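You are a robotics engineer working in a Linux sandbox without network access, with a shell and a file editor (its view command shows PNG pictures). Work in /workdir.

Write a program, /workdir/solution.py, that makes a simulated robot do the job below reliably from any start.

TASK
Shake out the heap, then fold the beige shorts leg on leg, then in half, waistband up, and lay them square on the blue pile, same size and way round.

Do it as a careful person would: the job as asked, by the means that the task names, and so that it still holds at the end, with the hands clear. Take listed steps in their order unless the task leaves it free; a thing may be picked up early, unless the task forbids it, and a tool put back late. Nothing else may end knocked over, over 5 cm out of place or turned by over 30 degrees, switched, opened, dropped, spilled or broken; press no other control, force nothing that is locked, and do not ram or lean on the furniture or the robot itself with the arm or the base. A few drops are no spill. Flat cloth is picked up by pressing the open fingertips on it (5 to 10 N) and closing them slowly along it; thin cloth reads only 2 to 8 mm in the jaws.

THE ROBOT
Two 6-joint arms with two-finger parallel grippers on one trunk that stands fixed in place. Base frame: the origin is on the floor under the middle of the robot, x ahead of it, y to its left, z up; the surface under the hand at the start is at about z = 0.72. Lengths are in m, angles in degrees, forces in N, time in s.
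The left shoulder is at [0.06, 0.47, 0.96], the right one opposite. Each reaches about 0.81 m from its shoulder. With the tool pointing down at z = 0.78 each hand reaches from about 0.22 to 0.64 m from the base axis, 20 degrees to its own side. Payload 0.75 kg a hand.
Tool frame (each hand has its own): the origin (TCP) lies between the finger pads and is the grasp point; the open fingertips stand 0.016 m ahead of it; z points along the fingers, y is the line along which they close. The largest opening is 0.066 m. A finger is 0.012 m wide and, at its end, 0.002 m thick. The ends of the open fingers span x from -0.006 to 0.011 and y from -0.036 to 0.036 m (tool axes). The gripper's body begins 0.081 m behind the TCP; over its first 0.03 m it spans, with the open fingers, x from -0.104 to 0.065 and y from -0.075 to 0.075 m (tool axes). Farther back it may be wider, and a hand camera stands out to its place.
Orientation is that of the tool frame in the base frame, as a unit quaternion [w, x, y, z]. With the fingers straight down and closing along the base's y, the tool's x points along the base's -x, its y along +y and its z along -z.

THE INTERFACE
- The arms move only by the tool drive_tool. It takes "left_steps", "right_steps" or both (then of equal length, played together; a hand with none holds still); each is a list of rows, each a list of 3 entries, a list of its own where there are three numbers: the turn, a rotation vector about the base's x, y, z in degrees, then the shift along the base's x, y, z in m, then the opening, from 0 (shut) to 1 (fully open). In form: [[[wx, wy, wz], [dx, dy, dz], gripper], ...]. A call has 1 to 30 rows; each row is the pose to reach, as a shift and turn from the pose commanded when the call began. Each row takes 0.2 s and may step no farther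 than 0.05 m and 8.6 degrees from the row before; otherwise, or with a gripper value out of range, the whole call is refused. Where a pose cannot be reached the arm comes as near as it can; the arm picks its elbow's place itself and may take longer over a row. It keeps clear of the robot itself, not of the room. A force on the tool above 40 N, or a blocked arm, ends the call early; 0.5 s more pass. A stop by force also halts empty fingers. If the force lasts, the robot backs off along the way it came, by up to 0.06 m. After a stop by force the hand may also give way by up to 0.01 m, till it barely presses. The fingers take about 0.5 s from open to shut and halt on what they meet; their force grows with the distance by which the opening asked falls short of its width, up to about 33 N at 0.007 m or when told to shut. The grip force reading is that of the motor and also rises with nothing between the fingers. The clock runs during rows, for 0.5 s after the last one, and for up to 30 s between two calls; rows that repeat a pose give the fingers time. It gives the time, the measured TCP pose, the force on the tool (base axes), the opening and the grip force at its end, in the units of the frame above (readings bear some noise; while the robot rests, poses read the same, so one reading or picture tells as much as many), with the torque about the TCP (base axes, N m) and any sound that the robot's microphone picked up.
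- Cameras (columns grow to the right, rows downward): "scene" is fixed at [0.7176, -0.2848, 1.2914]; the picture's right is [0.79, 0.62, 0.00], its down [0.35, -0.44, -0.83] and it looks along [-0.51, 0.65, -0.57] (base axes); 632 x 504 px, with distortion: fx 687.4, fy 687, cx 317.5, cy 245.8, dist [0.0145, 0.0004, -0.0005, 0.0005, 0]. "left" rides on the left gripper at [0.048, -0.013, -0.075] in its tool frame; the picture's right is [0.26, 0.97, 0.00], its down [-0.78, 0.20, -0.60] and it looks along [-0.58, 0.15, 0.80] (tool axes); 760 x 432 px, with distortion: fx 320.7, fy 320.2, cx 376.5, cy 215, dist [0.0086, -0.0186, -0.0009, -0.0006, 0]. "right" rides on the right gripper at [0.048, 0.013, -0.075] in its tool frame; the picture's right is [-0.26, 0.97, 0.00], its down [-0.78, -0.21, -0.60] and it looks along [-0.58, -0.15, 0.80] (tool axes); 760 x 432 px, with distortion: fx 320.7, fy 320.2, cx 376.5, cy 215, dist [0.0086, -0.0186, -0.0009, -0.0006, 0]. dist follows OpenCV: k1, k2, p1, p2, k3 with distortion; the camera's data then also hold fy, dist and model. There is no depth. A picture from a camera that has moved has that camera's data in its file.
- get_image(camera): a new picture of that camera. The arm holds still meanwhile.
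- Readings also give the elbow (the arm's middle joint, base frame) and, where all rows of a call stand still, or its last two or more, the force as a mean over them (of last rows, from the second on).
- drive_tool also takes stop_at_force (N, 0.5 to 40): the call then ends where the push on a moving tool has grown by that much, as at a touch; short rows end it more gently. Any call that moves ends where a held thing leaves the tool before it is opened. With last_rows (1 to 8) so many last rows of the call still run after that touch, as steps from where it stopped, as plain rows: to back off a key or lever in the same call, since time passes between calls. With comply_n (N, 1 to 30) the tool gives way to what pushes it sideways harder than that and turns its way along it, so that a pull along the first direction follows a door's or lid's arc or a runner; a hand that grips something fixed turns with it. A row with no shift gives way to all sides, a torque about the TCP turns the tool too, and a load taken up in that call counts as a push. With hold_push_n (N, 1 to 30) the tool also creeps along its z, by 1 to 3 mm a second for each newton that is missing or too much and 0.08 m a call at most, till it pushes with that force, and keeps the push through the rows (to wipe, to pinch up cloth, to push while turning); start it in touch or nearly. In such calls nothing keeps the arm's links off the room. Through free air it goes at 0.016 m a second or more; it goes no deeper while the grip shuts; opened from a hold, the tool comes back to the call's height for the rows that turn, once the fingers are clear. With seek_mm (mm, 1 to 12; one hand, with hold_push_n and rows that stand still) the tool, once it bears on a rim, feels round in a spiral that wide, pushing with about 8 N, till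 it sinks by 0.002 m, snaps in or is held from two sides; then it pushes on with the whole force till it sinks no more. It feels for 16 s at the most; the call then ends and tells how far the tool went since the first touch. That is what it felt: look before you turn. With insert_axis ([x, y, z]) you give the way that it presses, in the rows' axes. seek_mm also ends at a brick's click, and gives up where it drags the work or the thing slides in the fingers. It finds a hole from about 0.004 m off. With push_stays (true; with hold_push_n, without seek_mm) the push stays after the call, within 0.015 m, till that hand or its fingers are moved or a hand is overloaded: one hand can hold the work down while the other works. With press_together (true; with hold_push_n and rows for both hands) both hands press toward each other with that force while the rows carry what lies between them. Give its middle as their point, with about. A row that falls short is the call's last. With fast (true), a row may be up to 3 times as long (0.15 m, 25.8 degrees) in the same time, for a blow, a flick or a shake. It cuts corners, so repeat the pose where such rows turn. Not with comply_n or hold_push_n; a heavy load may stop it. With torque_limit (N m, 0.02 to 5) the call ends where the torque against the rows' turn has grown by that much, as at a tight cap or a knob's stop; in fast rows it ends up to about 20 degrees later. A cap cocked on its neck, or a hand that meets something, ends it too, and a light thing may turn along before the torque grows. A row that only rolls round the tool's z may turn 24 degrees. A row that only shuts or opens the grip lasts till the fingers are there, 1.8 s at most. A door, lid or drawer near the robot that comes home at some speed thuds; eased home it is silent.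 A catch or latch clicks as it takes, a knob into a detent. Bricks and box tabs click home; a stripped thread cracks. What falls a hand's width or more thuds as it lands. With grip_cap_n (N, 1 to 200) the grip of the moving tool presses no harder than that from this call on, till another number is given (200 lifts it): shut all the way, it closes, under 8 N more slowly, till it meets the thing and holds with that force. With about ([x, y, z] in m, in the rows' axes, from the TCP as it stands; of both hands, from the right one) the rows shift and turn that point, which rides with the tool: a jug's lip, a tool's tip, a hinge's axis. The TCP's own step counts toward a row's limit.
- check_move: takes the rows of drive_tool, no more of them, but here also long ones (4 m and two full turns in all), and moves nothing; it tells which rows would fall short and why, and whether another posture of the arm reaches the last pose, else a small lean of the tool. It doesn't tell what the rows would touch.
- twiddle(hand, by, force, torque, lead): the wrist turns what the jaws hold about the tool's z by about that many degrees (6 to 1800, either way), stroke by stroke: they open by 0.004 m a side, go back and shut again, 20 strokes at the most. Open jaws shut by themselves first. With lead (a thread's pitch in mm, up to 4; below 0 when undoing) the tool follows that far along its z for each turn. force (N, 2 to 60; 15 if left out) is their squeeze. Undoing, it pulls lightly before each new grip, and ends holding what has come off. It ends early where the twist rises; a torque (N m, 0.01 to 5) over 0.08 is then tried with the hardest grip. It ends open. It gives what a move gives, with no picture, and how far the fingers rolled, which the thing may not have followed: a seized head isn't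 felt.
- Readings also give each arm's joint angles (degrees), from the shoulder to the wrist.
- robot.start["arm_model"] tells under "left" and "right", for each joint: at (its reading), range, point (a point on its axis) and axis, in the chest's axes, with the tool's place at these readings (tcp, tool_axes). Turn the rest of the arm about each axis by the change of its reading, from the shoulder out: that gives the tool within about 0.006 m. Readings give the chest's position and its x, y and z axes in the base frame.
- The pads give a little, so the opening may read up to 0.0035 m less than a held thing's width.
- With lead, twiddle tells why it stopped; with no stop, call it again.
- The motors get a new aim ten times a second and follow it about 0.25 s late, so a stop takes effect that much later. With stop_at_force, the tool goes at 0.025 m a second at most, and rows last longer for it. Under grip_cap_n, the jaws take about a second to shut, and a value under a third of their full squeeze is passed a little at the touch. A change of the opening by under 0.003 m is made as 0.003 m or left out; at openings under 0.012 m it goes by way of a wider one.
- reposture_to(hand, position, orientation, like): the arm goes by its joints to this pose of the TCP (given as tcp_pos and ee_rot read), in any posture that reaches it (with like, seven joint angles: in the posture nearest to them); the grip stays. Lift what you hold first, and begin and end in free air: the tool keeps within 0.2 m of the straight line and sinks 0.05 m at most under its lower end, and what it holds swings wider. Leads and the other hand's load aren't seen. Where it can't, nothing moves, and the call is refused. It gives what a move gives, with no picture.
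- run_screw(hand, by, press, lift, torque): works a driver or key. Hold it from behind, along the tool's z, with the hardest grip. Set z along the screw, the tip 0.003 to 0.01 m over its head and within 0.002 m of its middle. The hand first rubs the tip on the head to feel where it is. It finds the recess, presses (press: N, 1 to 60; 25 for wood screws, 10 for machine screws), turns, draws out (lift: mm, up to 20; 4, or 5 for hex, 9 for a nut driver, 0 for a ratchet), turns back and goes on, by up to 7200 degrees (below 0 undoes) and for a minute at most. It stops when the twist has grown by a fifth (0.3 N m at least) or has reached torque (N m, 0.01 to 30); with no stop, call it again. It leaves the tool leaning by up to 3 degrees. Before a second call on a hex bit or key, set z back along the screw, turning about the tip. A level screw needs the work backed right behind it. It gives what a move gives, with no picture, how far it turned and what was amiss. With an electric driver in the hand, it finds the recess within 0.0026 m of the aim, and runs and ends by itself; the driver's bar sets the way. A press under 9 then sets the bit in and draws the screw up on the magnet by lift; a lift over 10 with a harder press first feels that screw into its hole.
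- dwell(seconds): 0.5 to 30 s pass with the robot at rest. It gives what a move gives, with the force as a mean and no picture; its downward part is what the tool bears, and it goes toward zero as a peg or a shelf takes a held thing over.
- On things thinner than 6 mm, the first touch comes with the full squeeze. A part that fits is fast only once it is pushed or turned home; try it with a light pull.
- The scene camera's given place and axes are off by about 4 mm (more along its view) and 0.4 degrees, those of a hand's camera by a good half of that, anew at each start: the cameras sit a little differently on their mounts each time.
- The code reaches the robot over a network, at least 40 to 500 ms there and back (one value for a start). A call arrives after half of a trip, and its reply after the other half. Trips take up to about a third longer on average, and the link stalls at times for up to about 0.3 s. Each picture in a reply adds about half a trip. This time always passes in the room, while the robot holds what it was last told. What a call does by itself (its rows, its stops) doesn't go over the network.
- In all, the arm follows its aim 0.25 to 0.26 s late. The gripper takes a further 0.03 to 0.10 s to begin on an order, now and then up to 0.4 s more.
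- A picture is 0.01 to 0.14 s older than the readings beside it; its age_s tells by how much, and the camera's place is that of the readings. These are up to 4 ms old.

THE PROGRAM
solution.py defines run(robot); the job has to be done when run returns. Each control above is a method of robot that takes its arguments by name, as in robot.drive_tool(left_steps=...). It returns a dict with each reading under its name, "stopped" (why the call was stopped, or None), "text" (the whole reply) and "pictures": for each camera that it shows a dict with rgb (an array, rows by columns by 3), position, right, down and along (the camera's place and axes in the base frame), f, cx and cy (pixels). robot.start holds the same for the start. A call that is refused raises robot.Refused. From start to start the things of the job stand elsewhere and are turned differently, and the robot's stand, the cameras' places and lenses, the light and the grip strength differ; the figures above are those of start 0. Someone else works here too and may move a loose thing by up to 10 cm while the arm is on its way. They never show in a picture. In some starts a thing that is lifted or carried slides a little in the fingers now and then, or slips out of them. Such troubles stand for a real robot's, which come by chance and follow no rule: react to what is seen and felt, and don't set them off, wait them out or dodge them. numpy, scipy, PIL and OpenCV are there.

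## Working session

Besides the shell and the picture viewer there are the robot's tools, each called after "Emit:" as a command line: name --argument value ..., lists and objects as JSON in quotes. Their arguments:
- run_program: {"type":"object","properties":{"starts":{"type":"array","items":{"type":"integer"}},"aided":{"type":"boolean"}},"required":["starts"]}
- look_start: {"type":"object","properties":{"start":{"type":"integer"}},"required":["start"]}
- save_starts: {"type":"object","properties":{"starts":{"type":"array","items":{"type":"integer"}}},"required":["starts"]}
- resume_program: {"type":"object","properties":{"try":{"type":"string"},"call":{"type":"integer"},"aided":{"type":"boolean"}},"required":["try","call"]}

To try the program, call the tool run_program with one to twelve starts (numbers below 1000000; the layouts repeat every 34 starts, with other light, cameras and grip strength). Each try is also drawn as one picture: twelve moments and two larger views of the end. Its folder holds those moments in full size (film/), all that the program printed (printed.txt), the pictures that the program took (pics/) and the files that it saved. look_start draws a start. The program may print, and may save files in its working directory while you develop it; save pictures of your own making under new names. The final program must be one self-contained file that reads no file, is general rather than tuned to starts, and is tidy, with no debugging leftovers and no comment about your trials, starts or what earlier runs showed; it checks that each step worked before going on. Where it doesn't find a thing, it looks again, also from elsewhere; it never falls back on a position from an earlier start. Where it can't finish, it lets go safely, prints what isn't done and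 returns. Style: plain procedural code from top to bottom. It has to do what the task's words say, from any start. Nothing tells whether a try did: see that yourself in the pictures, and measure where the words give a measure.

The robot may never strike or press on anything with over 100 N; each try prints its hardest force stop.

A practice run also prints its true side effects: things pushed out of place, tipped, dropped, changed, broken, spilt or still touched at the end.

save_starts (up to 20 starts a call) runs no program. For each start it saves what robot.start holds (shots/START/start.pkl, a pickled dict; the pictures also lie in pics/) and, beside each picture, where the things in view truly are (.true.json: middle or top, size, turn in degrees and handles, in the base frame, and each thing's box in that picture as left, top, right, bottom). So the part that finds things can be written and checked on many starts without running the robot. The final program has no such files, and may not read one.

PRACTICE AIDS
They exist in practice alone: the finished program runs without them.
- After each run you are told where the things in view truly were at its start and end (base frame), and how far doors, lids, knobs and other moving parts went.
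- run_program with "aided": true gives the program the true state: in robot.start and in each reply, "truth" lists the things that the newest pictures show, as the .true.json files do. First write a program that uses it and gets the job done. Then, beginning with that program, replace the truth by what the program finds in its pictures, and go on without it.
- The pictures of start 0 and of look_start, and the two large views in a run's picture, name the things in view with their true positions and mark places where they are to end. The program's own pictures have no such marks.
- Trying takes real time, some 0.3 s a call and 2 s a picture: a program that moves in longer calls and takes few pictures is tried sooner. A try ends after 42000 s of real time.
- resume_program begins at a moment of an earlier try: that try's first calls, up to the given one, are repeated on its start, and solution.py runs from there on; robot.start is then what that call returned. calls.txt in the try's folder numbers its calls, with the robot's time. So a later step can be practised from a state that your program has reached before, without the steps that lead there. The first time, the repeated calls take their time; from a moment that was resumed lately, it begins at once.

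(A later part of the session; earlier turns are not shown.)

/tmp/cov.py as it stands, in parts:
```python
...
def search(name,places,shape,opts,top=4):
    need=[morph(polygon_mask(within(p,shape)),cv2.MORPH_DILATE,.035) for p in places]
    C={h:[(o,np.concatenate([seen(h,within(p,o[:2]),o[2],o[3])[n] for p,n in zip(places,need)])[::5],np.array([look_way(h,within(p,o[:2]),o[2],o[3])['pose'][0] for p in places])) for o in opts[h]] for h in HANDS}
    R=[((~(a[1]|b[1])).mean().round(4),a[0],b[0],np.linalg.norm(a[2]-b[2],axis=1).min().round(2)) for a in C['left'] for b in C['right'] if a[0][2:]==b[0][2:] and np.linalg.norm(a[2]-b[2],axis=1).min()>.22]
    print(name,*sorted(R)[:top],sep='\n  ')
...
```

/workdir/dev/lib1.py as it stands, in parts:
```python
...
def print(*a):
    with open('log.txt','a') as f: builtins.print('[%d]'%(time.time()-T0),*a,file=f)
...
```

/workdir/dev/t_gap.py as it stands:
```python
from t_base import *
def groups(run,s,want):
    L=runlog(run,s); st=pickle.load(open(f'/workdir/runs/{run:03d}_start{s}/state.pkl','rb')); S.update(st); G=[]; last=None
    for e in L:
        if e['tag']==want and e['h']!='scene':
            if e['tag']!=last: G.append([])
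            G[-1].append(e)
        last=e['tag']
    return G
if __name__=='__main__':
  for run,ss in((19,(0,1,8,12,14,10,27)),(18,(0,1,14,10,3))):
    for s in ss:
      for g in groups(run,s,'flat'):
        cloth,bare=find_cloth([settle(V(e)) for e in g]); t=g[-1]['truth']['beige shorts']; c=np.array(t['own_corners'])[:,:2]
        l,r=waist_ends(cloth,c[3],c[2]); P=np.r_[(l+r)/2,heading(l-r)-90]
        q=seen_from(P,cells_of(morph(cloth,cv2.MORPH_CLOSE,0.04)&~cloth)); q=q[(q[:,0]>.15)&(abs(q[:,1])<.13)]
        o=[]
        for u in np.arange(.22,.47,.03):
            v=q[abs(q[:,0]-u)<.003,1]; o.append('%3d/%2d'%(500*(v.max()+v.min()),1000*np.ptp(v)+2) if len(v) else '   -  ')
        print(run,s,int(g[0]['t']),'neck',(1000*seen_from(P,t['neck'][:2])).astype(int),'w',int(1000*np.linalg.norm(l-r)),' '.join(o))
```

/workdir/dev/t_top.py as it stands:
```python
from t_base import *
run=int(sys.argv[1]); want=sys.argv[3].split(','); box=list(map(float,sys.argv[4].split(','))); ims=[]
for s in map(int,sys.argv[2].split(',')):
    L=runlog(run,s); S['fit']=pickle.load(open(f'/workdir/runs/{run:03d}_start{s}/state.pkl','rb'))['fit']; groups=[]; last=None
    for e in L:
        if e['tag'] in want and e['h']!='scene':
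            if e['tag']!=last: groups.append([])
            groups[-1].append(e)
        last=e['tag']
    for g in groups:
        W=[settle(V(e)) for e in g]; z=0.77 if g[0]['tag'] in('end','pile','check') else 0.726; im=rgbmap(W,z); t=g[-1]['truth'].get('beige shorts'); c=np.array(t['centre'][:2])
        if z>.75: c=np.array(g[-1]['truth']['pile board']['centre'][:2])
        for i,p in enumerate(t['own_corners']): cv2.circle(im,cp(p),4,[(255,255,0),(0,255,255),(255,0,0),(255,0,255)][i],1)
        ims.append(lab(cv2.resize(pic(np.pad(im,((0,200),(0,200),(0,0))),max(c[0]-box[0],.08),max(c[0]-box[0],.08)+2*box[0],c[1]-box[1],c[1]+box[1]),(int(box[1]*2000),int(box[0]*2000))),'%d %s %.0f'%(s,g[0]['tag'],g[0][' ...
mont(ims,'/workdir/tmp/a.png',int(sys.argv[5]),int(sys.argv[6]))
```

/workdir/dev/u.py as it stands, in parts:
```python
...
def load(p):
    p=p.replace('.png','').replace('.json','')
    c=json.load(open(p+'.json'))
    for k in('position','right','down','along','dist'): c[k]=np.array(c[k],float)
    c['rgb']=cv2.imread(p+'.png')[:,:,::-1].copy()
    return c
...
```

View /workdir/tmp/a.png

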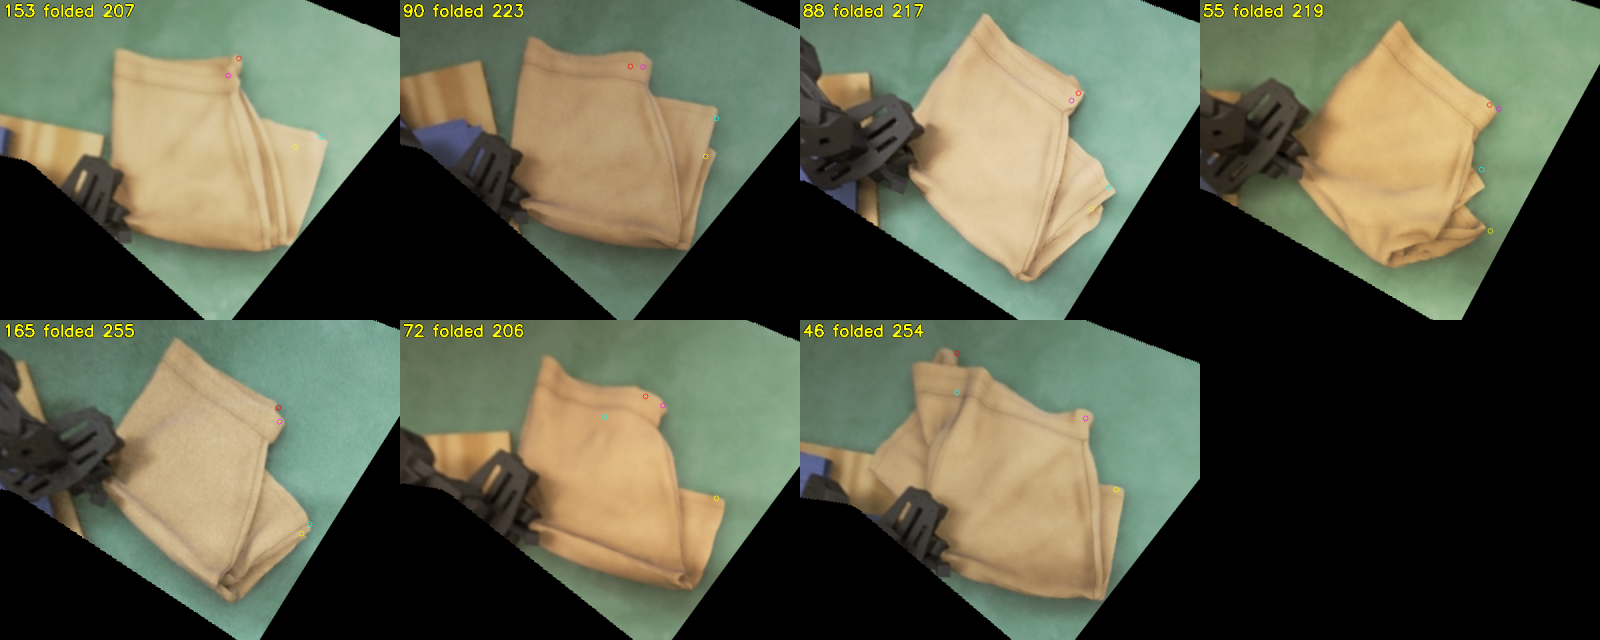

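```bash
cd /workdir/dev; cat t_fit.py; cat t_base.py; cat b_see.py
```

```text
from t_base import *
from t_gap import groups
import re
for d in sorted(glob.glob('/workdir/runs/%s_*/log.txt'%sys.argv[1])):
    run,s=map(int,re.findall(r'(\d+)_start(\d+)',d)[0]); t=open(d).read(); o=''
    m=re.search(r'\] doubled (\[.*?\])',t)
    if m:
        cloth,_=find_cloth([settle(V(e)) for e in groups(run,s,'doubled')[0][:2]]); place=np.array(eval(m[1]))
        T=np.array([(-.275,.004),(-.1,-.003),(.08,0),(.197,.012),(.215,.275),(.08,.277),(0,.268),(-.12,.242),(-.26,.196)])
        p2=best_fit(np.float32(cloth)*2-1,T-[-.04,.14],np.r_[within(place,(-.04,.14)),place[2]],within(place,(-.04,.14)),.3,15)
        o+=' D %s fit %s'%(misfit(cloth,within(place,T),box_mask(S['fit']['board'],.03))*1000//1,misfit(cloth,within(p2,T-[-.04,.14]),box_mask(S['fit']['board'],.03))*1000//1)
    m=re.search(r'\] folded (\[.*?\]) grip (\[.*?\])',t)
    if m:
        cloth,_=find_cloth([settle(V(e)) for e in groups(run,s,'folded')[0][:1]]); place=np.array(eval(m[1])); hand=within(place,eval(m[2]))
        o+=' F %s'%(misfit(cloth,within(place,S['shape']),box_mask(np.r_[hand,.2,.2,place[2]])|box_mask(S['fit']['board'],.03))*1000//1)
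    print(run,s,o)
import sys,time;sys.path.insert(0,'/workdir/dev')
from u import *
import os
for f in ('a_arm','b_see','c_find'):
    if os.path.exists(f'/workdir/dev/{f}.py'): exec(compile(open(f'/workdir/dev/{f}.py').read(),f'/workdir/dev/{f}.py','exec'))
def note(*a): pass
np.set_printoptions(precision=2,suppress=True,linewidth=220,legacy='1.25')
def V(e):
    S['reply']=e['reply']; v=make_view(e['h'],load(e['file'])); v['tag']=e['tag']; v['truth']=e['truth']; return v
def setup(run,s,fresh=False):
    L=runlog(run,s); f=f'/workdir/tmp/fit_{run}_{s}.pkl'
    if os.path.exists(f) and not fresh: S['fit']=pickle.load(open(f,'rb')); return L
    W=[V(e) for e in L if e['tag'] in('start','survey')]; t=time.time()
    S['fit']={'table':guess_table(W),'scene':np.zeros(6),'left':np.zeros(12),'right':np.zeros(12)}; t0=S['fit']['table'].copy()
    calibrate(W,(0.15,0.08,0.04)); S['fit']['board']=b0=guess_board(W,fit_box(find_pile(W))); calibrate(W,(0.04,0.02))
    b=[e for e in L if e['tag']=='survey'][-1]['truth'].get('pile board'); B=S['fit']['board']
    if b: print(s,'%.1fs'%(time.time()-t),'table',S['fit']['table'].round(3),'init',((t0-S['fit']['table'])[:4]*1000).round(),'board0',((b0[:2]-b['centre'][:2])*1000).round(),'err',((B[:2]-b['centre'][:2])*1000).round(),(B[2:4]*1000).round(),round((B[4]-b['yaw']+45)%90-45,1))
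    pickle.dump(S['fit'],open(f,'wb')); return L
def pic(im,x0,x1,y0,y1,k=2):
    a,b=np.round(to_cell([[x0,y0],[x1,y1]])).astype(int); a=np.maximum(a,0)
    return np.ascontiguousarray(im[a[1]*k:b[1]*k,a[0]*k:b[0]*k].transpose(1,0,2)[::-1,::-1,::-1])
def rgbmap(W,z,k=2):
    rows,cols=np.mgrid[0:MAP_SHAPE[0]*k,0:MAP_SHAPE[1]*k]/k; P=np.dstack([to_table(np.dstack([cols,rows])),np.full(rows.shape,z)]).astype(np.float32); out=np.zeros(P.shape,np.uint8)
    for v in W[::-1]:
        uv=project(v,P).astype(np.float32); m=cv2.remap(v['kind'],uv,None,0,borderValue=HIDDEN); m=(m!=HIDDEN)&((m!=0)|(out.sum(2)==0)); out[m]=cv2.remap(v['rgb'],uv,None,1)[m]
    return out
def cp(p,k=2): return tuple(np.round(to_cell(p)*k).astype(int).tolist())
def poly(im,P,col,k=2,closed=True): cv2.polylines(im,[np.int32(np.round(to_cell(P)*k))],closed,col,1)

# ---------------------------------------------------------------- cameras

def finger_mask(h, shape):
    """Pixels of a hand's picture that its own fingers hide."""
    mask = np.zeros(shape, np.uint8)
    if h in HANDS:
        fingers = OPEN_FINGERS if S['reply'][h + '_width'] > HALF_OPENING else SHUT_FINGERS
        mask = cv2.dilate(cv2.fillPoly(mask, [np.array(finger) for finger in fingers], 1), disc(16))
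    return (mask[:, ::-1] if h == 'right' else mask) > 0


def disc(radius):
    return cv2.getStructuringElement(cv2.MORPH_ELLIPSE, (2 * int(radius) + 1,) * 2)


def colour_kinds(rgb):
    """The colour class of each pixel, with red and blue balanced on the table's green."""
    r, g, b = cv2.split(cv2.GaussianBlur(rgb, (0, 0), 1.0) + 3)
    burnt = (r > 250) & (g > 245)
    green = (r < 0.95 * g) & (b < g) & (r + b < 1.82 * g) & (g > 60)
    darkest = 45
    if green.sum() > 2000:
        gain = np.clip(np.sqrt(1.08 / np.median(b[green] / r[green])), 0.92, 1.05)
        r, b, darkest = r / gain, b * gain, max(darkest, 0.42 * np.median(g[green]))
    kind = np.zeros(r.shape, np.uint8)
    kind[(b > 1.06 * r) & (b > 1.02 * g) & (b > 35)] = GREY_BLUE
    kind[(b > 1.3 * r) & (b > 1.2 * g) & (b > 35)] = BLUE
    kind[(r < 0.95 * g) & (b < 0.99 * g) & (r + b < 1.86 * g) & (g > 28)] = GREEN
    kind[(r > 0.96 * g) & (b < 0.93 * r) & (r > darkest) | burnt] = TAN
    return kind


def make_view(h, picture):
    """A picture with its colour classes and the joint readings that go with it."""
    view = dict(picture, hand=h, place=np.array(picture['position'], float),
                axes=np.array([picture['right'], picture['down'], picture['along']], float),
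                lens=np.array([[picture['f'], 0, picture['cx']], [0, picture['fy'], picture['cy']], [0, 0, 1]]),
                dist=np.array(picture['dist'], float))
    view['given'] = view['place'], view['axes']
    if h in HANDS:
        sign = -SIDE[h]
        view['joints'] = np.array(S['reply'][h + '_joint angles'])[[0, 1, 3, 4, 5, 6]] * [sign, 1, 1, sign, 1, sign]
    view['kind'] = colour_kinds(np.asarray(picture['rgb'], np.float32))
    view['kind'][finger_mask(h, view['kind'].shape)] = HIDDEN
    view['rim'] = green_rim(view)
    return view


def camera_rays(view, pixels):
    flat = cv2.undistortPoints(np.array(pixels, float).reshape(-1, 1, 2), view['lens'], view['dist']).reshape(-1, 2)
    return unit(np.c_[flat, np.ones(len(flat))])


def project(view, points):
    local = (np.asarray(points) - view['place']) @ view['axes'].T
    depth = np.maximum(local[..., 2], 1e-4)
    x, y = np.clip(local[..., 0] / depth, -9, 9), np.clip(local[..., 1] / depth, -9, 9)
    k1, k2, p1, p2, k3 = view['dist']
    r = np.minimum(x * x + y * y, 2.5)
    gain = 1 + k1 * r + k2 * r ** 2 + k3 * r ** 3
    return np.stack([view['cx'] + view['f'] * (x * gain + 2 * p1 * x * y + p2 * (r + 2 * x * x)),
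                     view['cy'] + view['fy'] * (y * gain + p1 * (r + 2 * y * y) + 2 * p2 * x * y)], -1)


def green_rim(view):
    """Rays to the borders of the table's green, and the normal of the plane each border runs in."""
    green = cv2.morphologyEx(np.uint8(view['kind'] == GREEN), cv2.MORPH_OPEN, disc(1))
    clear = cv2.erode(np.uint8(~np.isin(view['kind'], (HIDDEN, BLUE))), disc(5), borderValue=0)
    here, ahead = [np.zeros((1, 2))], [np.ones((1, 2))]
    for line in cv2.findContours(green, cv2.RETR_LIST, cv2.CHAIN_APPROX_NONE)[0]:
        line = line[:, 0]
        if len(line) > 100:
            after, before = np.roll(line, -8, 0), np.roll(line, 8, 0)
            straight = np.linalg.norm((after + before) / 2 - line, axis=1) < 1.3
            keep = straight & (clear[line[:, 1], line[:, 0]] > 0) & (np.arange(len(line)) % 5 == 0)
            along = unit(after - before)
            border = line + 0.5 * along[:, ::-1] * [-1, 1]
            here.append(border[keep])
            ahead.append((border + along)[keep])
    rays = camera_rays(view, np.vstack(here))
    return rays, unit(np.cross(rays, camera_rays(view, np.vstack(ahead))))


def box_corners(box):
    """Corners of (x, y, length, width, yaw), anticlockwise."""
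    half = np.array([[1, 1], [-1, 1], [-1, -1], [1, -1]]) * box[2:4] / 2
    return box[:2] + half[:, :1] * towards(box[4]) + half[:, 1:] * towards(box[4] + 90)


def place_of(box):
    return box[[0, 1, 4]]


def landmarks(place, table, board):
    """The edges of table and board that border on green as seen from place: their two ends."""
    edges = []
    for box, top in ((table, TABLE), (board, TABLE + BOARD_THICKNESS)):
        if box is not None:
            corners = box_corners(box)
            for a, b in zip(corners, np.roll(corners, -1, 0)):
                z = TABLE if (place[:2] - a) @ towards(heading(b - a) - 90) > 0 else top
                edges.append([at(a, z), at(b, z)][::1 if box is table else -1])
    return np.array(edges)


def match_edges(view, place, axes, edges, tolerance):
    """For each border ray, the edge it lies on, or -1."""
    rays, normals = view['rim'][0] @ axes, view['rim'][1] @ axes
    a, b = edges[:, 0] - place, edges[:, 1] - place
    planes = unit(np.cross(a, b))
    miss = np.abs(rays @ planes.T)
    miss[(rays @ np.cross(planes, a).T < 0) | (rays @ np.cross(b, planes).T < 0) | (normals @ planes.T < 0.975)] = 9
    return np.where(miss.min(1) < tolerance, miss.argmin(1), -1)


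def edge_misses(view, place, axes, edges, match):
    planes = unit(np.cross(edges[:, 0] - place, edges[:, 1] - place))
    return (view['rim'][0][match >= 0] @ axes * planes[match[match >= 0]]).sum(1)


def true_camera(view, errors):
    """Place and axes of a camera, and how far its tool is off, given joint and mount errors."""
    place, axes = view['given']
    shift, turn = np.zeros(3), np.eye(3)
    if 'joints' in view:
        read, true = forward(view['hand'], view['joints']), forward(view['hand'], view['joints'] + errors[6:])
        shift, turn = true[0] - read[0], true[1] @ read[1].T
        place = true[0] + turn @ (place - read[0])
    axes = cv2.Rodrigues(np.radians(errors[3:6]))[0] @ axes @ turn.T
    return place + errors[:3] @ axes, axes, shift


def calibrate(views, tolerances):
    """Fits the table, the board and each camera's errors so that all views agree on their edges."""
    mount = [0.0025] * 3 + [0.25] * 3
    spread = {'table': [0.05, 0.2, 0.05, 0.2, 1], 'board': [0.02] * 4 + [5], 'scene': [0.004] * 3 + [0.4] * 3,
              'left': mount + [1, 1, 1, 3, 3, 3], 'right': mount + [1, 1, 1, 3, 3, 3]}
    fit = S['fit']
    names = list(fit)
    cuts = np.cumsum([len(fit[name]) for name in names])[:-1]
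    scale = np.concatenate([spread[name] for name in names])
    prior = np.concatenate([fit[name] * (name in ('table', 'board')) for name in names])

    def sights(x):
        guess = dict(zip(names, np.split(x, cuts)))
        for view in views:
            place, axes, shift = true_camera(view, guess[view['hand']])
            yield (view, place, axes, landmarks(place, guess['table'], guess.get('board'))), shift

    def misfit(x, matches, weights, tolerance):
        parts = [(x - prior) / scale]
        for (sight, shift), match, weight in zip(sights(x), matches, weights):
            parts += [weight * np.arcsinh(edge_misses(*sight, match) * 8 / tolerance), shift / 0.012]
        return np.concatenate(parts)

    x = np.concatenate([fit[name] for name in names])
    for tolerance in tolerances:
        matches = [match_edges(*sight, tolerance) for sight, _ in sights(x)]
        weights = [np.sqrt(4 / (12 + np.bincount(m + 1)))[m[m >= 0] + 1] for m in matches]
        x = least_squares(misfit, x, x_scale=scale, max_nfev=4, args=(matches, weights, tolerance)).x
    fit.update(zip(names, np.split(x, cuts)))
    for view in views:
        view['place'], view['axes'], _ = true_camera(view, fit[view['hand']])


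def settle(view):
    """Applies the calibration to a new view and trims its turn to the edges that it shows."""
    place, axes, _ = true_camera(view, S['fit'][view['hand']])
    edges = landmarks(place, S['fit']['table'], None)
    match = match_edges(view, place, axes, edges, 0.015)
    weight = np.sqrt(4 / (30 + np.bincount(match + 1)))[match[match >= 0] + 1]

    def misfit(turn):
        misses = edge_misses(view, place, cv2.Rodrigues(turn)[0] @ axes, edges, match)
        return np.r_[weight * np.arcsinh(misses / 0.003), turn / 0.003]

    view['place'], view['axes'] = place, cv2.Rodrigues(least_squares(misfit, np.zeros(3), x_scale=0.003).x)[0] @ axes
    return view


# ---------------------------------------------------------------- maps of the table top

def to_cell(xy):
    return (np.asarray(xy)[..., :2] - MAP_ORIGIN) / CELL


def to_table(cell):
    return np.asarray(cell) * CELL + MAP_ORIGIN


def cells_of(mask):
    return to_table(np.argwhere(mask)[:, ::-1])


def polygon_mask(corners):
    return cv2.fillPoly(np.zeros(MAP_SHAPE, np.uint8), [np.int32(np.round(to_cell(corners)))], 1) > 0


def box_mask(box, margin=0.0):
    return polygon_mask(box_corners(box + np.array([0, 0, 2, 2, 0]) * margin))


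def morph(mask, operation, radius):
    return cv2.morphologyEx(np.uint8(mask), operation, disc(round(radius / CELL))) > 0


def depth_in(mask):
    """How far inside the mask each cell lies; below zero outside."""
    inside, outside = (cv2.distanceTransform(np.uint8(part), cv2.DIST_L2, 5) for part in (mask, ~mask))
    return (inside - outside) * CELL


def sample(mask, points):
    cell = np.clip(np.round(to_cell(points)).astype(int), 0, np.array(MAP_SHAPE[::-1]) - 1)
    return mask[cell[..., 1], cell[..., 0]]


def top_view(view, z, layer='kind'):
    """The picture as it falls on the level z, cell by cell."""
    rows, columns = np.mgrid[1.5:MAP_SHAPE[0]:4, 1.5:MAP_SHAPE[1]:4]
    pixels = project(view, np.dstack([to_table(np.dstack([columns, rows])), np.full(rows.shape, z)]))
    pixels = cv2.resize(np.float32(pixels), MAP_SHAPE[::-1])
    return cv2.remap(view[layer], pixels, None, cv2.INTER_NEAREST, borderValue=HIDDEN)


def blobs(mask):
    """The filled connected parts of a mask, largest first."""
    lines = cv2.findContours(np.uint8(mask), cv2.RETR_EXTERNAL, cv2.CHAIN_APPROX_NONE)[0]
    lines = sorted((line for line in lines if cv2.contourArea(line) * CELL ** 2 > 0.004), key=cv2.contourArea)
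    return [cv2.drawContours(np.zeros(MAP_SHAPE, np.uint8), [line], 0, 1, -1) > 0 for line in lines[::-1]]


def outline(mask):
    lines = cv2.findContours(np.uint8(mask), cv2.RETR_EXTERNAL, cv2.CHAIN_APPROX_NONE)[0]
    return to_table(max(lines, key=len)[::-1, 0])


def fit_box(mask):
    """The smallest box around a mask, its length running away from the robot."""
    centre, size, yaw = cv2.minAreaRect(np.float32(outline(mask)))
    quarters = round(yaw / 90)
    return np.array([*centre, *np.roll(size, quarters) + CELL, yaw - 90 * quarters])


def guess_table(views):
    """A first box around the green that the views show."""
    kinds = np.array([top_view(view, TABLE) for view in views])
    found = blobs((kinds == GREEN).sum(0) > 0.4 * (kinds != HIDDEN).sum(0))
    if not found:
        return None
    green = cells_of(found[0])
    near, far = np.percentile(green[:, 0], [10, 90]) @ np.array([[9, -1], [-1, 9]]) / 8
    rays = [(view['place'], view['rim'][0] @ view['axes']) for view in views]
    ys = np.concatenate([place[1] + (TABLE - place[2]) * (ray[:, 1] / ray[:, 2])[ray[:, 2] < -0.4] for place, ray in rays])
    right, left = np.percentile(ys, [2.5, 99])
    return np.array([(near + far) / 2, (left + right) / 2, far - near, left - right, 0])


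def find_pile(views):
    """Where the top of the blue pile is, or None."""
    kinds = np.array([top_view(view, TABLE + PILE_HEIGHT - 0.005) for view in views])
    blue = np.isin(kinds, (BLUE, GREY_BLUE)).sum(0) > 2 * np.isin(kinds, (GREEN, TAN)).sum(0)
    deep = (kinds == BLUE).sum(0) / np.maximum((kinds != HIDDEN).sum(0), 1)
    found = [blob for blob in blobs(morph(blue & box_mask(S['fit']['table']), cv2.MORPH_OPEN, 0.008))
             if deep[blob].sum() * CELL ** 2 > 0.015]
    return max(found, key=lambda blob: deep[blob].mean(), default=None)


def guess_board(views, pile):
    """A first box around the board under the pile."""
    kinds = np.array([top_view(view, TABLE + BOARD_THICKNESS) for view in views])
    wood = (kinds == TAN).sum(0) > np.maximum(2 * (kinds == GREEN).sum(0), 0.2 * (kinds != HIDDEN).sum(0))
    board = morph(wood & box_mask(pile, 0.035) | box_mask(pile, 0.004), cv2.MORPH_CLOSE, 0.01)
    return fit_box(morph(board, cv2.MORPH_OPEN, 0.06))
```

```bash
cd /workdir/dev; python3 t_top.py 26 153,90,88,138,71,141,55,165,142,72,46 doubled 0.24,0.3 4 400 2>&1 | tail -3
```

```text
(no output)
```

View /workdir/tmp/a.png

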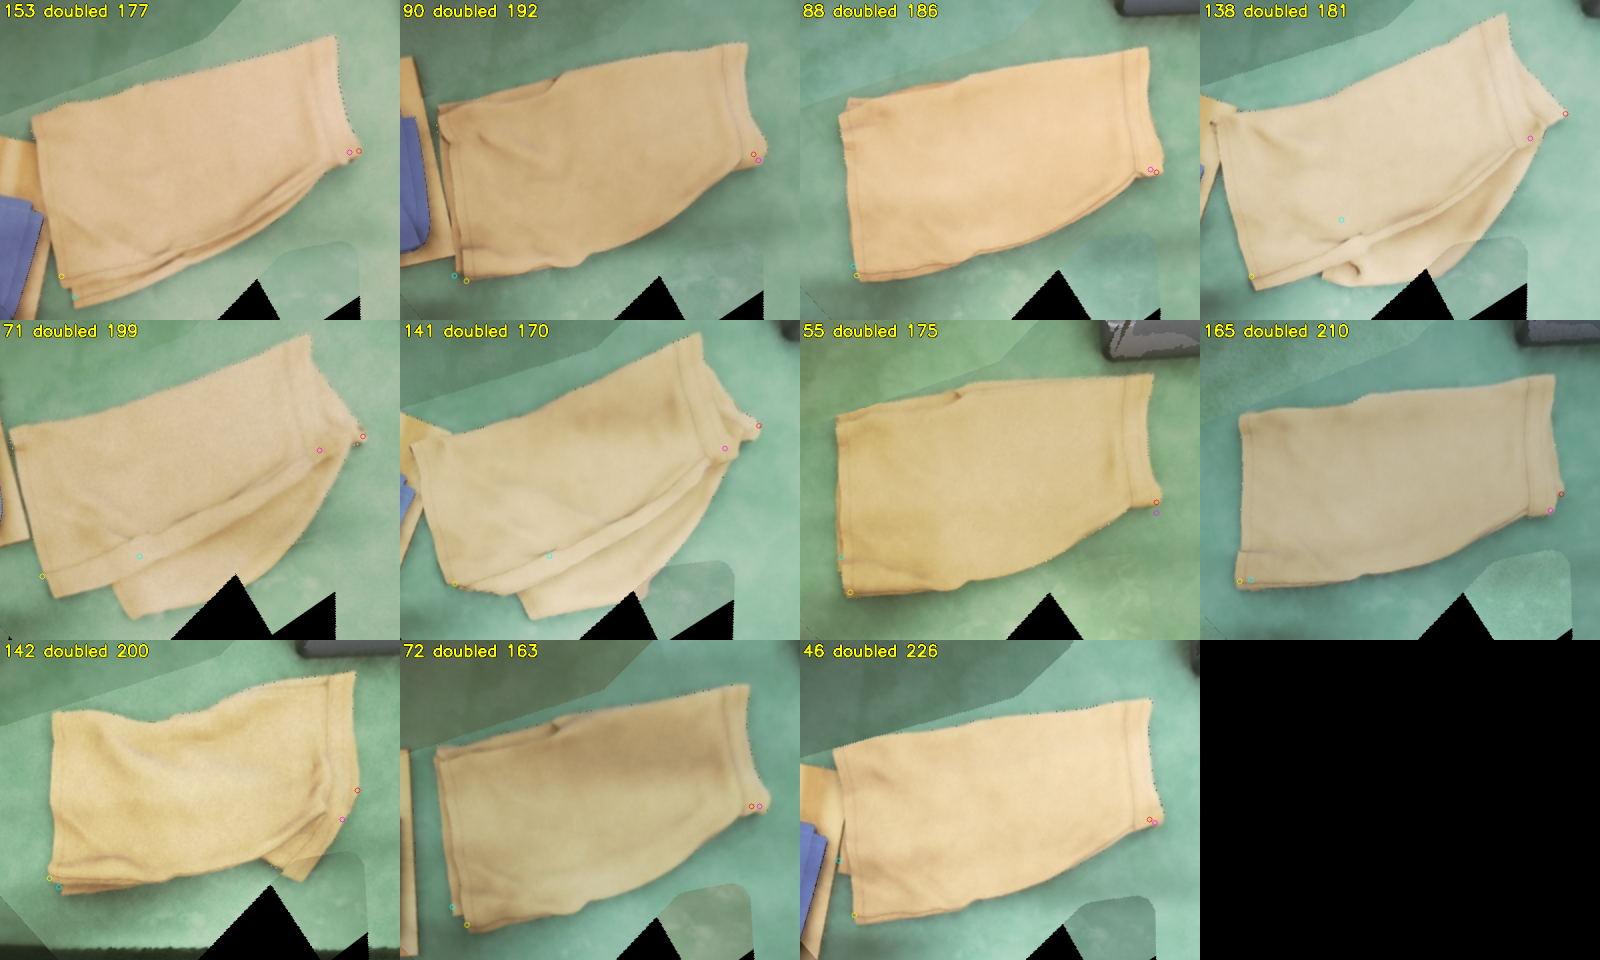

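```bash
cd /workdir/dev; cat t_prior.py; python3 - <<'E'
import pickle
for s in (88,153,90):
    L=pickle.load(open(f'/workdir/runs/026_start{s}/log.pkl','rb')); last=None
    for e in L:
        t={k:(v['centre'],v.get('yaw')) for k,v in e['truth'].items() if 'blue' in k or 'board' in k}
        if t!=last: print(s,e['t'],e['tag'],t)
        last=t
E
ls /workdir/runs/026_start88; tail -5 /workdir/runs/026_start88/printed.txt
```

```text
from t_base import *
from t_gap import groups
import re
ims=[]
for d in sorted(glob.glob('/workdir/runs/%s_*/log.txt'%sys.argv[1])):
    run,s=map(int,re.findall(r'(\d+)_start(\d+)',d)[0]); t=open(d).read(); m=re.search(r'\|([\d.]+)\] inseams (.*)',t)
    if not m: continue
    n=np.array(list(map(float,re.findall(r'-?\d+\.?\d*',m[2])))); f=np.array(list(map(float,re.findall(r'-?\d+\.?\d*',re.findall(r'\] flat (.*)',t[:m.start()])[-1]))))
    P=np.r_[(f[:2]+f[2:4])/2,heading(f[:2]-f[2:4])-90]; down=towards(P[2])
    g=[g for k in range(4) for g in groups(run,s,'gap%d'%k)][0]; W=[settle(V(e)) for e in g]; im=rgbmap(W,.726); cloth=find_cloth(W)[0]
    hem=edge_point(cloth,within(P,(seen_from(P,n[:2])[0],0)),down,.07); l,r=inseams(W[0],hem,down); side=.028*towards(P[2]+90)
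    ends=[edge_point(cloth,l+side,down),edge_point(cloth,r-side,down)]; mid=np.mean(ends,0)-(HEM+abs((ends[0]-ends[1])@down)/2)*down
    for p in (l,r,*ends): cv2.circle(im,cp(p),2,(255,0,0),-1)
    poly(im,[mid+side*33/28,mid-side*33/28],(0,0,255)); im=np.pad(im,((0,200),(0,200),(0,0))); ims.append(lab(cv2.resize(pic(im,n[0]-.1,n[0]+.05,n[1]-.125,n[1]+.125),(300,180)),'%d:%d %d'%(run,s,1000*np.linalg.norm(l-r))))
mont(ims,'/workdir/tmp/a.png',8,230)
88 0.0 start {'folded blue shorts': ([0.433, 0.578, 0.752], -85.0), 'pile board': ([0.436, 0.584, 0.724], -87.0)}
88 229.7 carry {'folded blue shorts': ([0.433, 0.579, 0.752], -85.0), 'pile board': ([0.436, 0.584, 0.724], -87.0)}
88 231.3 carry {'folded blue shorts': ([0.402, 0.595, 0.752], -78.0), 'pile board': ([0.436, 0.584, 0.724], -87.0)}
88 232.7 carry {'folded blue shorts': ([0.382, 0.601, 0.752], -71.0), 'pile board': ([0.436, 0.584, 0.724], -87.0)}
88 276.4 basket {'folded blue shorts': ([0.381, 0.601, 0.751], -71.0), 'pile board': ([0.436, 0.584, 0.724], -87.0)}
153 0.0 start {}
153 1.9 survey {'folded blue shorts': ([0.387, 0.389, 0.752], -101.0), 'pile board': ([0.392, 0.394, 0.724], -102.0)}
153 216.3 carry {'folded blue shorts': ([0.387, 0.39, 0.752], -101.0), 'pile board': ([0.392, 0.394, 0.724], -102.0)}
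153 221.9 carry {'folded blue shorts': ([0.386, 0.39, 0.752], -101.0), 'pile board': ([0.392, 0.394, 0.724], -102.0)}
153 223.3 carry {'folded blue shorts': ([0.386, 0.39, 0.752], -101.0), 'pile board': ([0.391, 0.394, 0.724], -102.0)}
90 0.0 start {'folded blue shorts': ([0.437, 0.405, 0.752], -76.0), 'pile board': ([0.44, 0.411, 0.724], -78.0)}
90 263.9 end {'folded blue shorts': ([0.437, 0.406, 0.752], -76.0), 'pile board': ([0.44, 0.411, 0.724], -78.0)}
calls.txt
film
film.png
log.pkl
log.txt
pics
printed.txt
solution.py
state.pkl
```

```bash
cd /workdir/dev; python3 t_top.py 26 153,90,88 pile,end 0.24,0.3 4 400 2>&1 | tail -3
```

```text
(no output)
```

View /workdir/tmp/a.png

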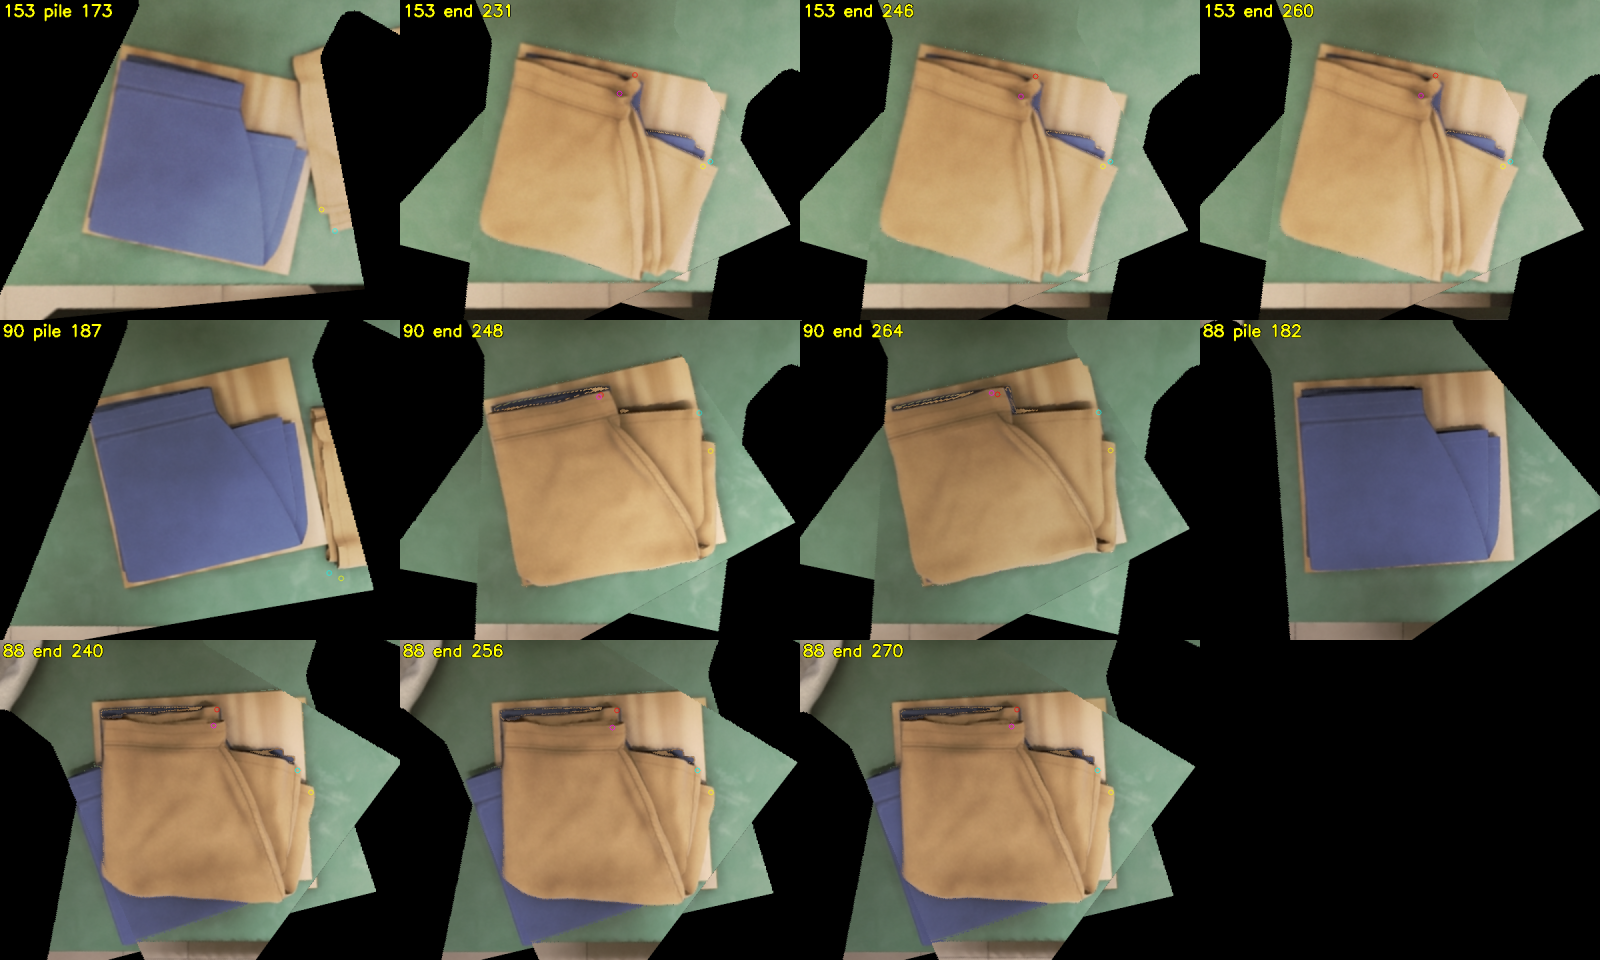

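```bash
cd /workdir/dev; python3 - <<'E'
import pickle,glob,re
import numpy as np
for f in sorted(glob.glob('/workdir/runs/0[12]*_start*/log.pkl')):
    L=pickle.load(open(f,'rb'))
    if not any(e['tag']=='carry' for e in L): continue
    B=[e['truth']['folded blue shorts'] for e in L if 'folded blue shorts' in e['truth']]
    t=open(f.replace('.pkl','.txt')).read(); m=re.search(r'\] folded (\[.*?\])',t); s=re.findall(r'\] stacked (\[.*?\])',t)
    print(f.split('/')[-2],B[0]['centre'][:2],B[0]['yaw']+90,'moved',np.round((np.array(B[-1]['centre'])-B[0]['centre'])*1000)[:2],B[-1]['yaw']-B[0]['yaw'],'from',m and m[1],s[:1])
E
grep -E "towed|folded" /workdir/runs/026_start88/log.txt | cut -c1-200; cat t_w.py
```

```text
012_start0 [0.417, 0.541] 16.0 moved [0. 0.] 0.0 from [0.406, 0.066, 0.276, 0.286, -3.857] []
012_start1 [0.401, 0.532] 0.0 moved [0. 0.] 0.0 from [0.4, 0.1, 0.287, 0.328, 7.97] []
017_start17 [0.387, 0.389] -11.0 moved [0. 0.] 0.0 from [0.402, -0.022, 0.431, 0.286, 40.173] []
017_start8 [0.391, 0.533] 5.0 moved [0. 2.] 0.0 from [0.418, 0.007, 0.323, 0.28, -1.169] []
019_start0 [0.417, 0.541] 16.0 moved [-59.  -4.] 13.0 from [0.426, 0.113, -24.5] ['[-0.013, 0.015, 11.589]']
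019_start1 [0.401, 0.532] 0.0 moved [0. 1.] 0.0 from [0.41, 0.141, -11.986] ['[0.004, -0.003, 3.691]']
019_start14 [0.412, 0.513] 7.0 moved [-2.  1.] 0.0 from [0.443, 0.095, -36.0] ['[-0.008, 0.02, 10.527]']
019_start27 [0.385, 0.529] -1.0 moved [0. 1.] 0.0 from [0.431, 0.036, -10.5] ['[-0.011, -0.005, -1.057]']
019_start8 [0.391, 0.533] 5.0 moved [1. 0.] 0.0 from [0.442, 0.047, -37.0] ['[-0.012, 0.002, 2.771]']
020_start0 [0.417, 0.541] 16.0 moved [-1.  0.] 0.0 from [0.552, 0.196, -26.0] ['[0.01, -0.004, 11.139]']
020_start1 [0.401, 0.532] 0.0 moved [-1.  1.] 0.0 from [0.508, 0.185, -46.0] ['[0.003, -0.01, 0.883]']
020_start10 [0.421, 0.46] 1.0 moved [14. -6.] 2.0 from [0.531, 0.188, -20.5] ['[0.009, 0.006, 1.831]']
020_start12 [0.403, 0.417] -10.0 moved [2. 1.] 0.0 from [0.553, 0.113, 0.0] ['[0.01, -0.0, 8.532]']
020_start14 [0.412, 0.513] 7.0 moved [-87.   3.] 8.0 from [0.519, 0.196, -53.0] ['[0.003, 0.001, 3.17]']
020_start17 [0.387, 0.389] -11.0 moved [-1.  1.] 0.0 from [0.554, 0.031, -8.0] ['[-0.002, -0.012, -0.053]']
020_start21 [0.408, 0.644] -2.0 moved [-1.  0.] 0.0 from [0.553, 0.262, -47.0] ['[-0.005, -0.009, -1.412]']
020_start27 [0.385, 0.529] -1.0 moved [-84.  23.] 22.0 from [0.488, 0.184, -48.0] ['[0.006, 0.003, -0.109]']
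020_start3 [0.458, 0.425] 15.0 moved [0. 4.] 1.0 from [0.497, 0.11, -3.0] ['[-0.05, 0.007, -16.823]']
020_start8 [0.391, 0.533] 5.0 moved [-90.  11.] 7.0 from [0.518, 0.184, -58.5] ['[-0.005, -0.007, -2.266]']
021_start0 [0.417, 0.541] 16.0 moved [-23.   0.] 4.0 from [0.536, 0.185, -45.5] ['[-0.014, -0.019, 7.624]']
021_start1 [0.401, 0.532] 0.0 moved [0. 1.] 0.0 from [0.52, 0.145, -50.0] ['[-0.002, -0.005, 10.786]']
021_start10 [0.421, 0.46] 1.0 moved [0. 1.] 0.0 from [0.537, 0.092, -35.0] ['[-0.003, -0.003, 5.876]']
021_start14 [0.412, 0.513] 7.0 moved [-1.  0.] 0.0 from [0.532, 0.152, -38.0] ['[-0.013, -0.008, 3.572]']
021_start27 [0.385, 0.529] -1.0 moved [-1.  1.] 0.0 from [0.545, 0.179, -50.0] ['[-0.005, -0.005, -0.156]']
022_start0 [0.417, 0.541] 16.0 moved [0. 0.] -1.0 from [0.475, 0.192, -46.0] ['[-0.01, -0.029, -2.193]']
022_start1 [0.401, 0.532] 0.0 moved [0. 1.] 0.0 from [0.477, 0.148, -23.0] ['[-0.009, -0.011, -2.157]']
022_start10 [0.421, 0.46] 1.0 moved [0. 1.] 0.0 from [0.49, 0.111, -24.0] ['[-0.016, -0.021, -0.836]']
022_start14 [0.412, 0.513] 7.0 moved [-1.  0.] 0.0 from [0.476, 0.169, -39.0] ['[-0.054, -0.022, -27.188]']
022_start27 [0.385, 0.529] -1.0 moved [0. 1.] 0.0 from [0.462, 0.14, -33.0] ['[-0.016, -0.021, -2.788]']
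022_start8 [0.391, 0.533] 5.0 moved [0. 1.] -1.0 from [0.487, 0.151, -30.0] ['[-0.005, -0.014, 4.114]']
023_start39 [0.441, 0.371] -20.0 moved [0. 1.] 0.0 from [0.47, 0.044, -13.0] ['[-0.01, -0.008, -1.236]']
023_start43 [0.46, 0.416] 11.0 moved [-1.  1.] 0.0 from [0.502, 0.074, -19.0] ['[-0.015, -0.014, -3.289]']
023_start45 [0.388, 0.517] 0.0 moved [0. 1.] 0.0 from [0.481, 0.143, -27.0] ['[-0.014, -0.005, -1.944]']
023_start47 [0.493, 0.538] 0.0 moved [0. 0.] 1.0 from [0.478, 0.171, -51.0] ['[-0.012, -0.009, -2.891]']
023_start51 [0.387, 0.389] -11.0 moved [-12.  12.] 3.0 from [0.46, 0.028, -20.0] ['[-0.015, -0.009, -1.572]']
023_start67 [0.429, 0.571] 8.0 moved [0. 0.] 0.0 from [0.49, 0.209, -50.0] ['[-0.009, -0.008, -1.284]']
025_start115 [0.493, 0.537] 0.0 moved [0. 1.] 1.0 from [0.471, 0.198, -47.0] ['[-0.028, -0.008, -2.353]']
025_start119 [0.387, 0.389] -11.0 moved [-1.  1.] 0.0 from [0.472, 0.04, -13.0] ['[-0.01, -0.007, -0.608]']
025_start34 [0.417, 0.54] 15.0 moved [-1.  1.] 1.0 from [0.474, 0.181, -48.0] ['[-0.001, -0.013, -0.625]']
025_start35 [0.401, 0.532] 0.0 moved [0. 1.] 0.0 from [0.467, 0.141, -35.0] ['[-0.01, -0.012, -0.438]']
025_start38 [0.394, 0.459] 4.0 moved [0. 1.] 0.0 from [0.471, 0.113, -27.0] ['[-0.003, -0.011, 0.567]']
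025_start50 [0.488, 0.567] 13.0 moved [0. 1.] 0.0 from [0.489, 0.2, -46.0] ['[-0.0, -0.014, -1.929]']
026_start153 [0.387, 0.389] -11.0 moved [-1.  1.] 0.0 from [0.472, 0.038, -8.0] ['[-0.006, -0.002, -2.73]']
026_start88 [0.433, 0.578] 5.0 moved [-52.  23.] 14.0 from [0.485, 0.21, -38.0] ['[-0.005, -0.006, -3.294]']
026_start90 [0.437, 0.405] 14.0 moved [0. 1.] 0.0 from [0.502, 0.083, -10.0] ['[-0.003, -0.007, -0.959]']
[4142|216.9] folded [0.485, 0.21, -38.0] grip [-0.099, 0.105] 0.018
[4142|216.9]   TRUTH folded [[0.405, 0.09, 0.721], [0.437, 0.064, 0.723], [0.579, 0.11, 0.728], [0.568, 0.12, 0.75]] neck [0.673, 0.248, 0.744] top 0.756 open 0.31  [[0.289, 0.19, 0.728], [0.425, 0.05
[4364|224.1] towed 0.0 aim [0.546, 0.515, -49.455] hand [0.546, 0.508, 0.799] seen [0.509, 0.37, -56.455] grip [-0.094, 0.107]
[4447|226.2] towed 0.0 aim [0.514, 0.6, -37.724] hand [0.516, 0.596, 0.791] seen [0.52, 0.45, -40.724] grip [-0.098, 0.108]
[4507|228.0] towed 0.001 aim [0.455, 0.647, -21.945] hand [0.458, 0.647, 0.793] seen [0.502, 0.506, -25.945] grip [-0.102, 0.107]
[4572|229.7] towed 0.002 aim [0.401, 0.675, -11.298] hand [0.403, 0.674, 0.796] seen [0.474, 0.546, -15.298] grip [-0.102, 0.105]
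[4641|231.3] towed 0.01 aim [0.354, 0.683, -2.98] hand [0.353, 0.685, 0.797] seen [0.447, 0.566, -4.98] grip [-0.103, 0.11]
[4698|232.7] towed 0.017 aim [0.327, 0.688, 1.112] hand [0.326, 0.689, 0.799] seen [0.433, 0.578, 0.112] grip [-0.107, 0.111]
from t_base import *
from t_gap import groups
ims=[]
for s in map(int,sys.argv[2].split(',')):
    G=groups(int(sys.argv[1]),s,'carry')[0]; guess=place_of(S['pile']); t=G[0]['truth']['folded blue shorts']; o=[]
    for i,e in enumerate(G):
        v=settle(V(e)); kind=top_view(v,TABLE+PILE_HEIGHT-.005); seen=np.float32(np.isin(kind,(BLUE,GREY_BLUE)))-(kind==GREEN)-np.float32(.8)*(kind==TAN)
        v0=V(e); v0['place'],v0['axes'],_=true_camera(v0,S['fit']['right']); P=at(guess,.76); r=camera_rays(v,[project(v0,P)])[0]@v['axes']; q=v['place']+r*(.76-v['place'][2])/r[2]
        o.append(((q-P)[:2]*1000).round().astype(int).tolist())
        if i==0: print(s,'pile-true',((guess[:2]-t['centre'][:2])*1000).round(),'watch-pile',(best_fit(seen,S['shape'],guess,guess[:2],.3)-guess)*[1000,1000,1],end=' ')
        if i in(0,len(G)-1):
            im=rgbmap([v],.76); poly(im,within(guess,S['shape']),(255,0,0)); ims.append(lab(pic(im,guess[0]-.25,guess[0]+.25,guess[1]-.25,guess[1]+.25),str(s)))
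    print('settle',o)
mont(ims,'/workdir/tmp/a.png',6,320)
```

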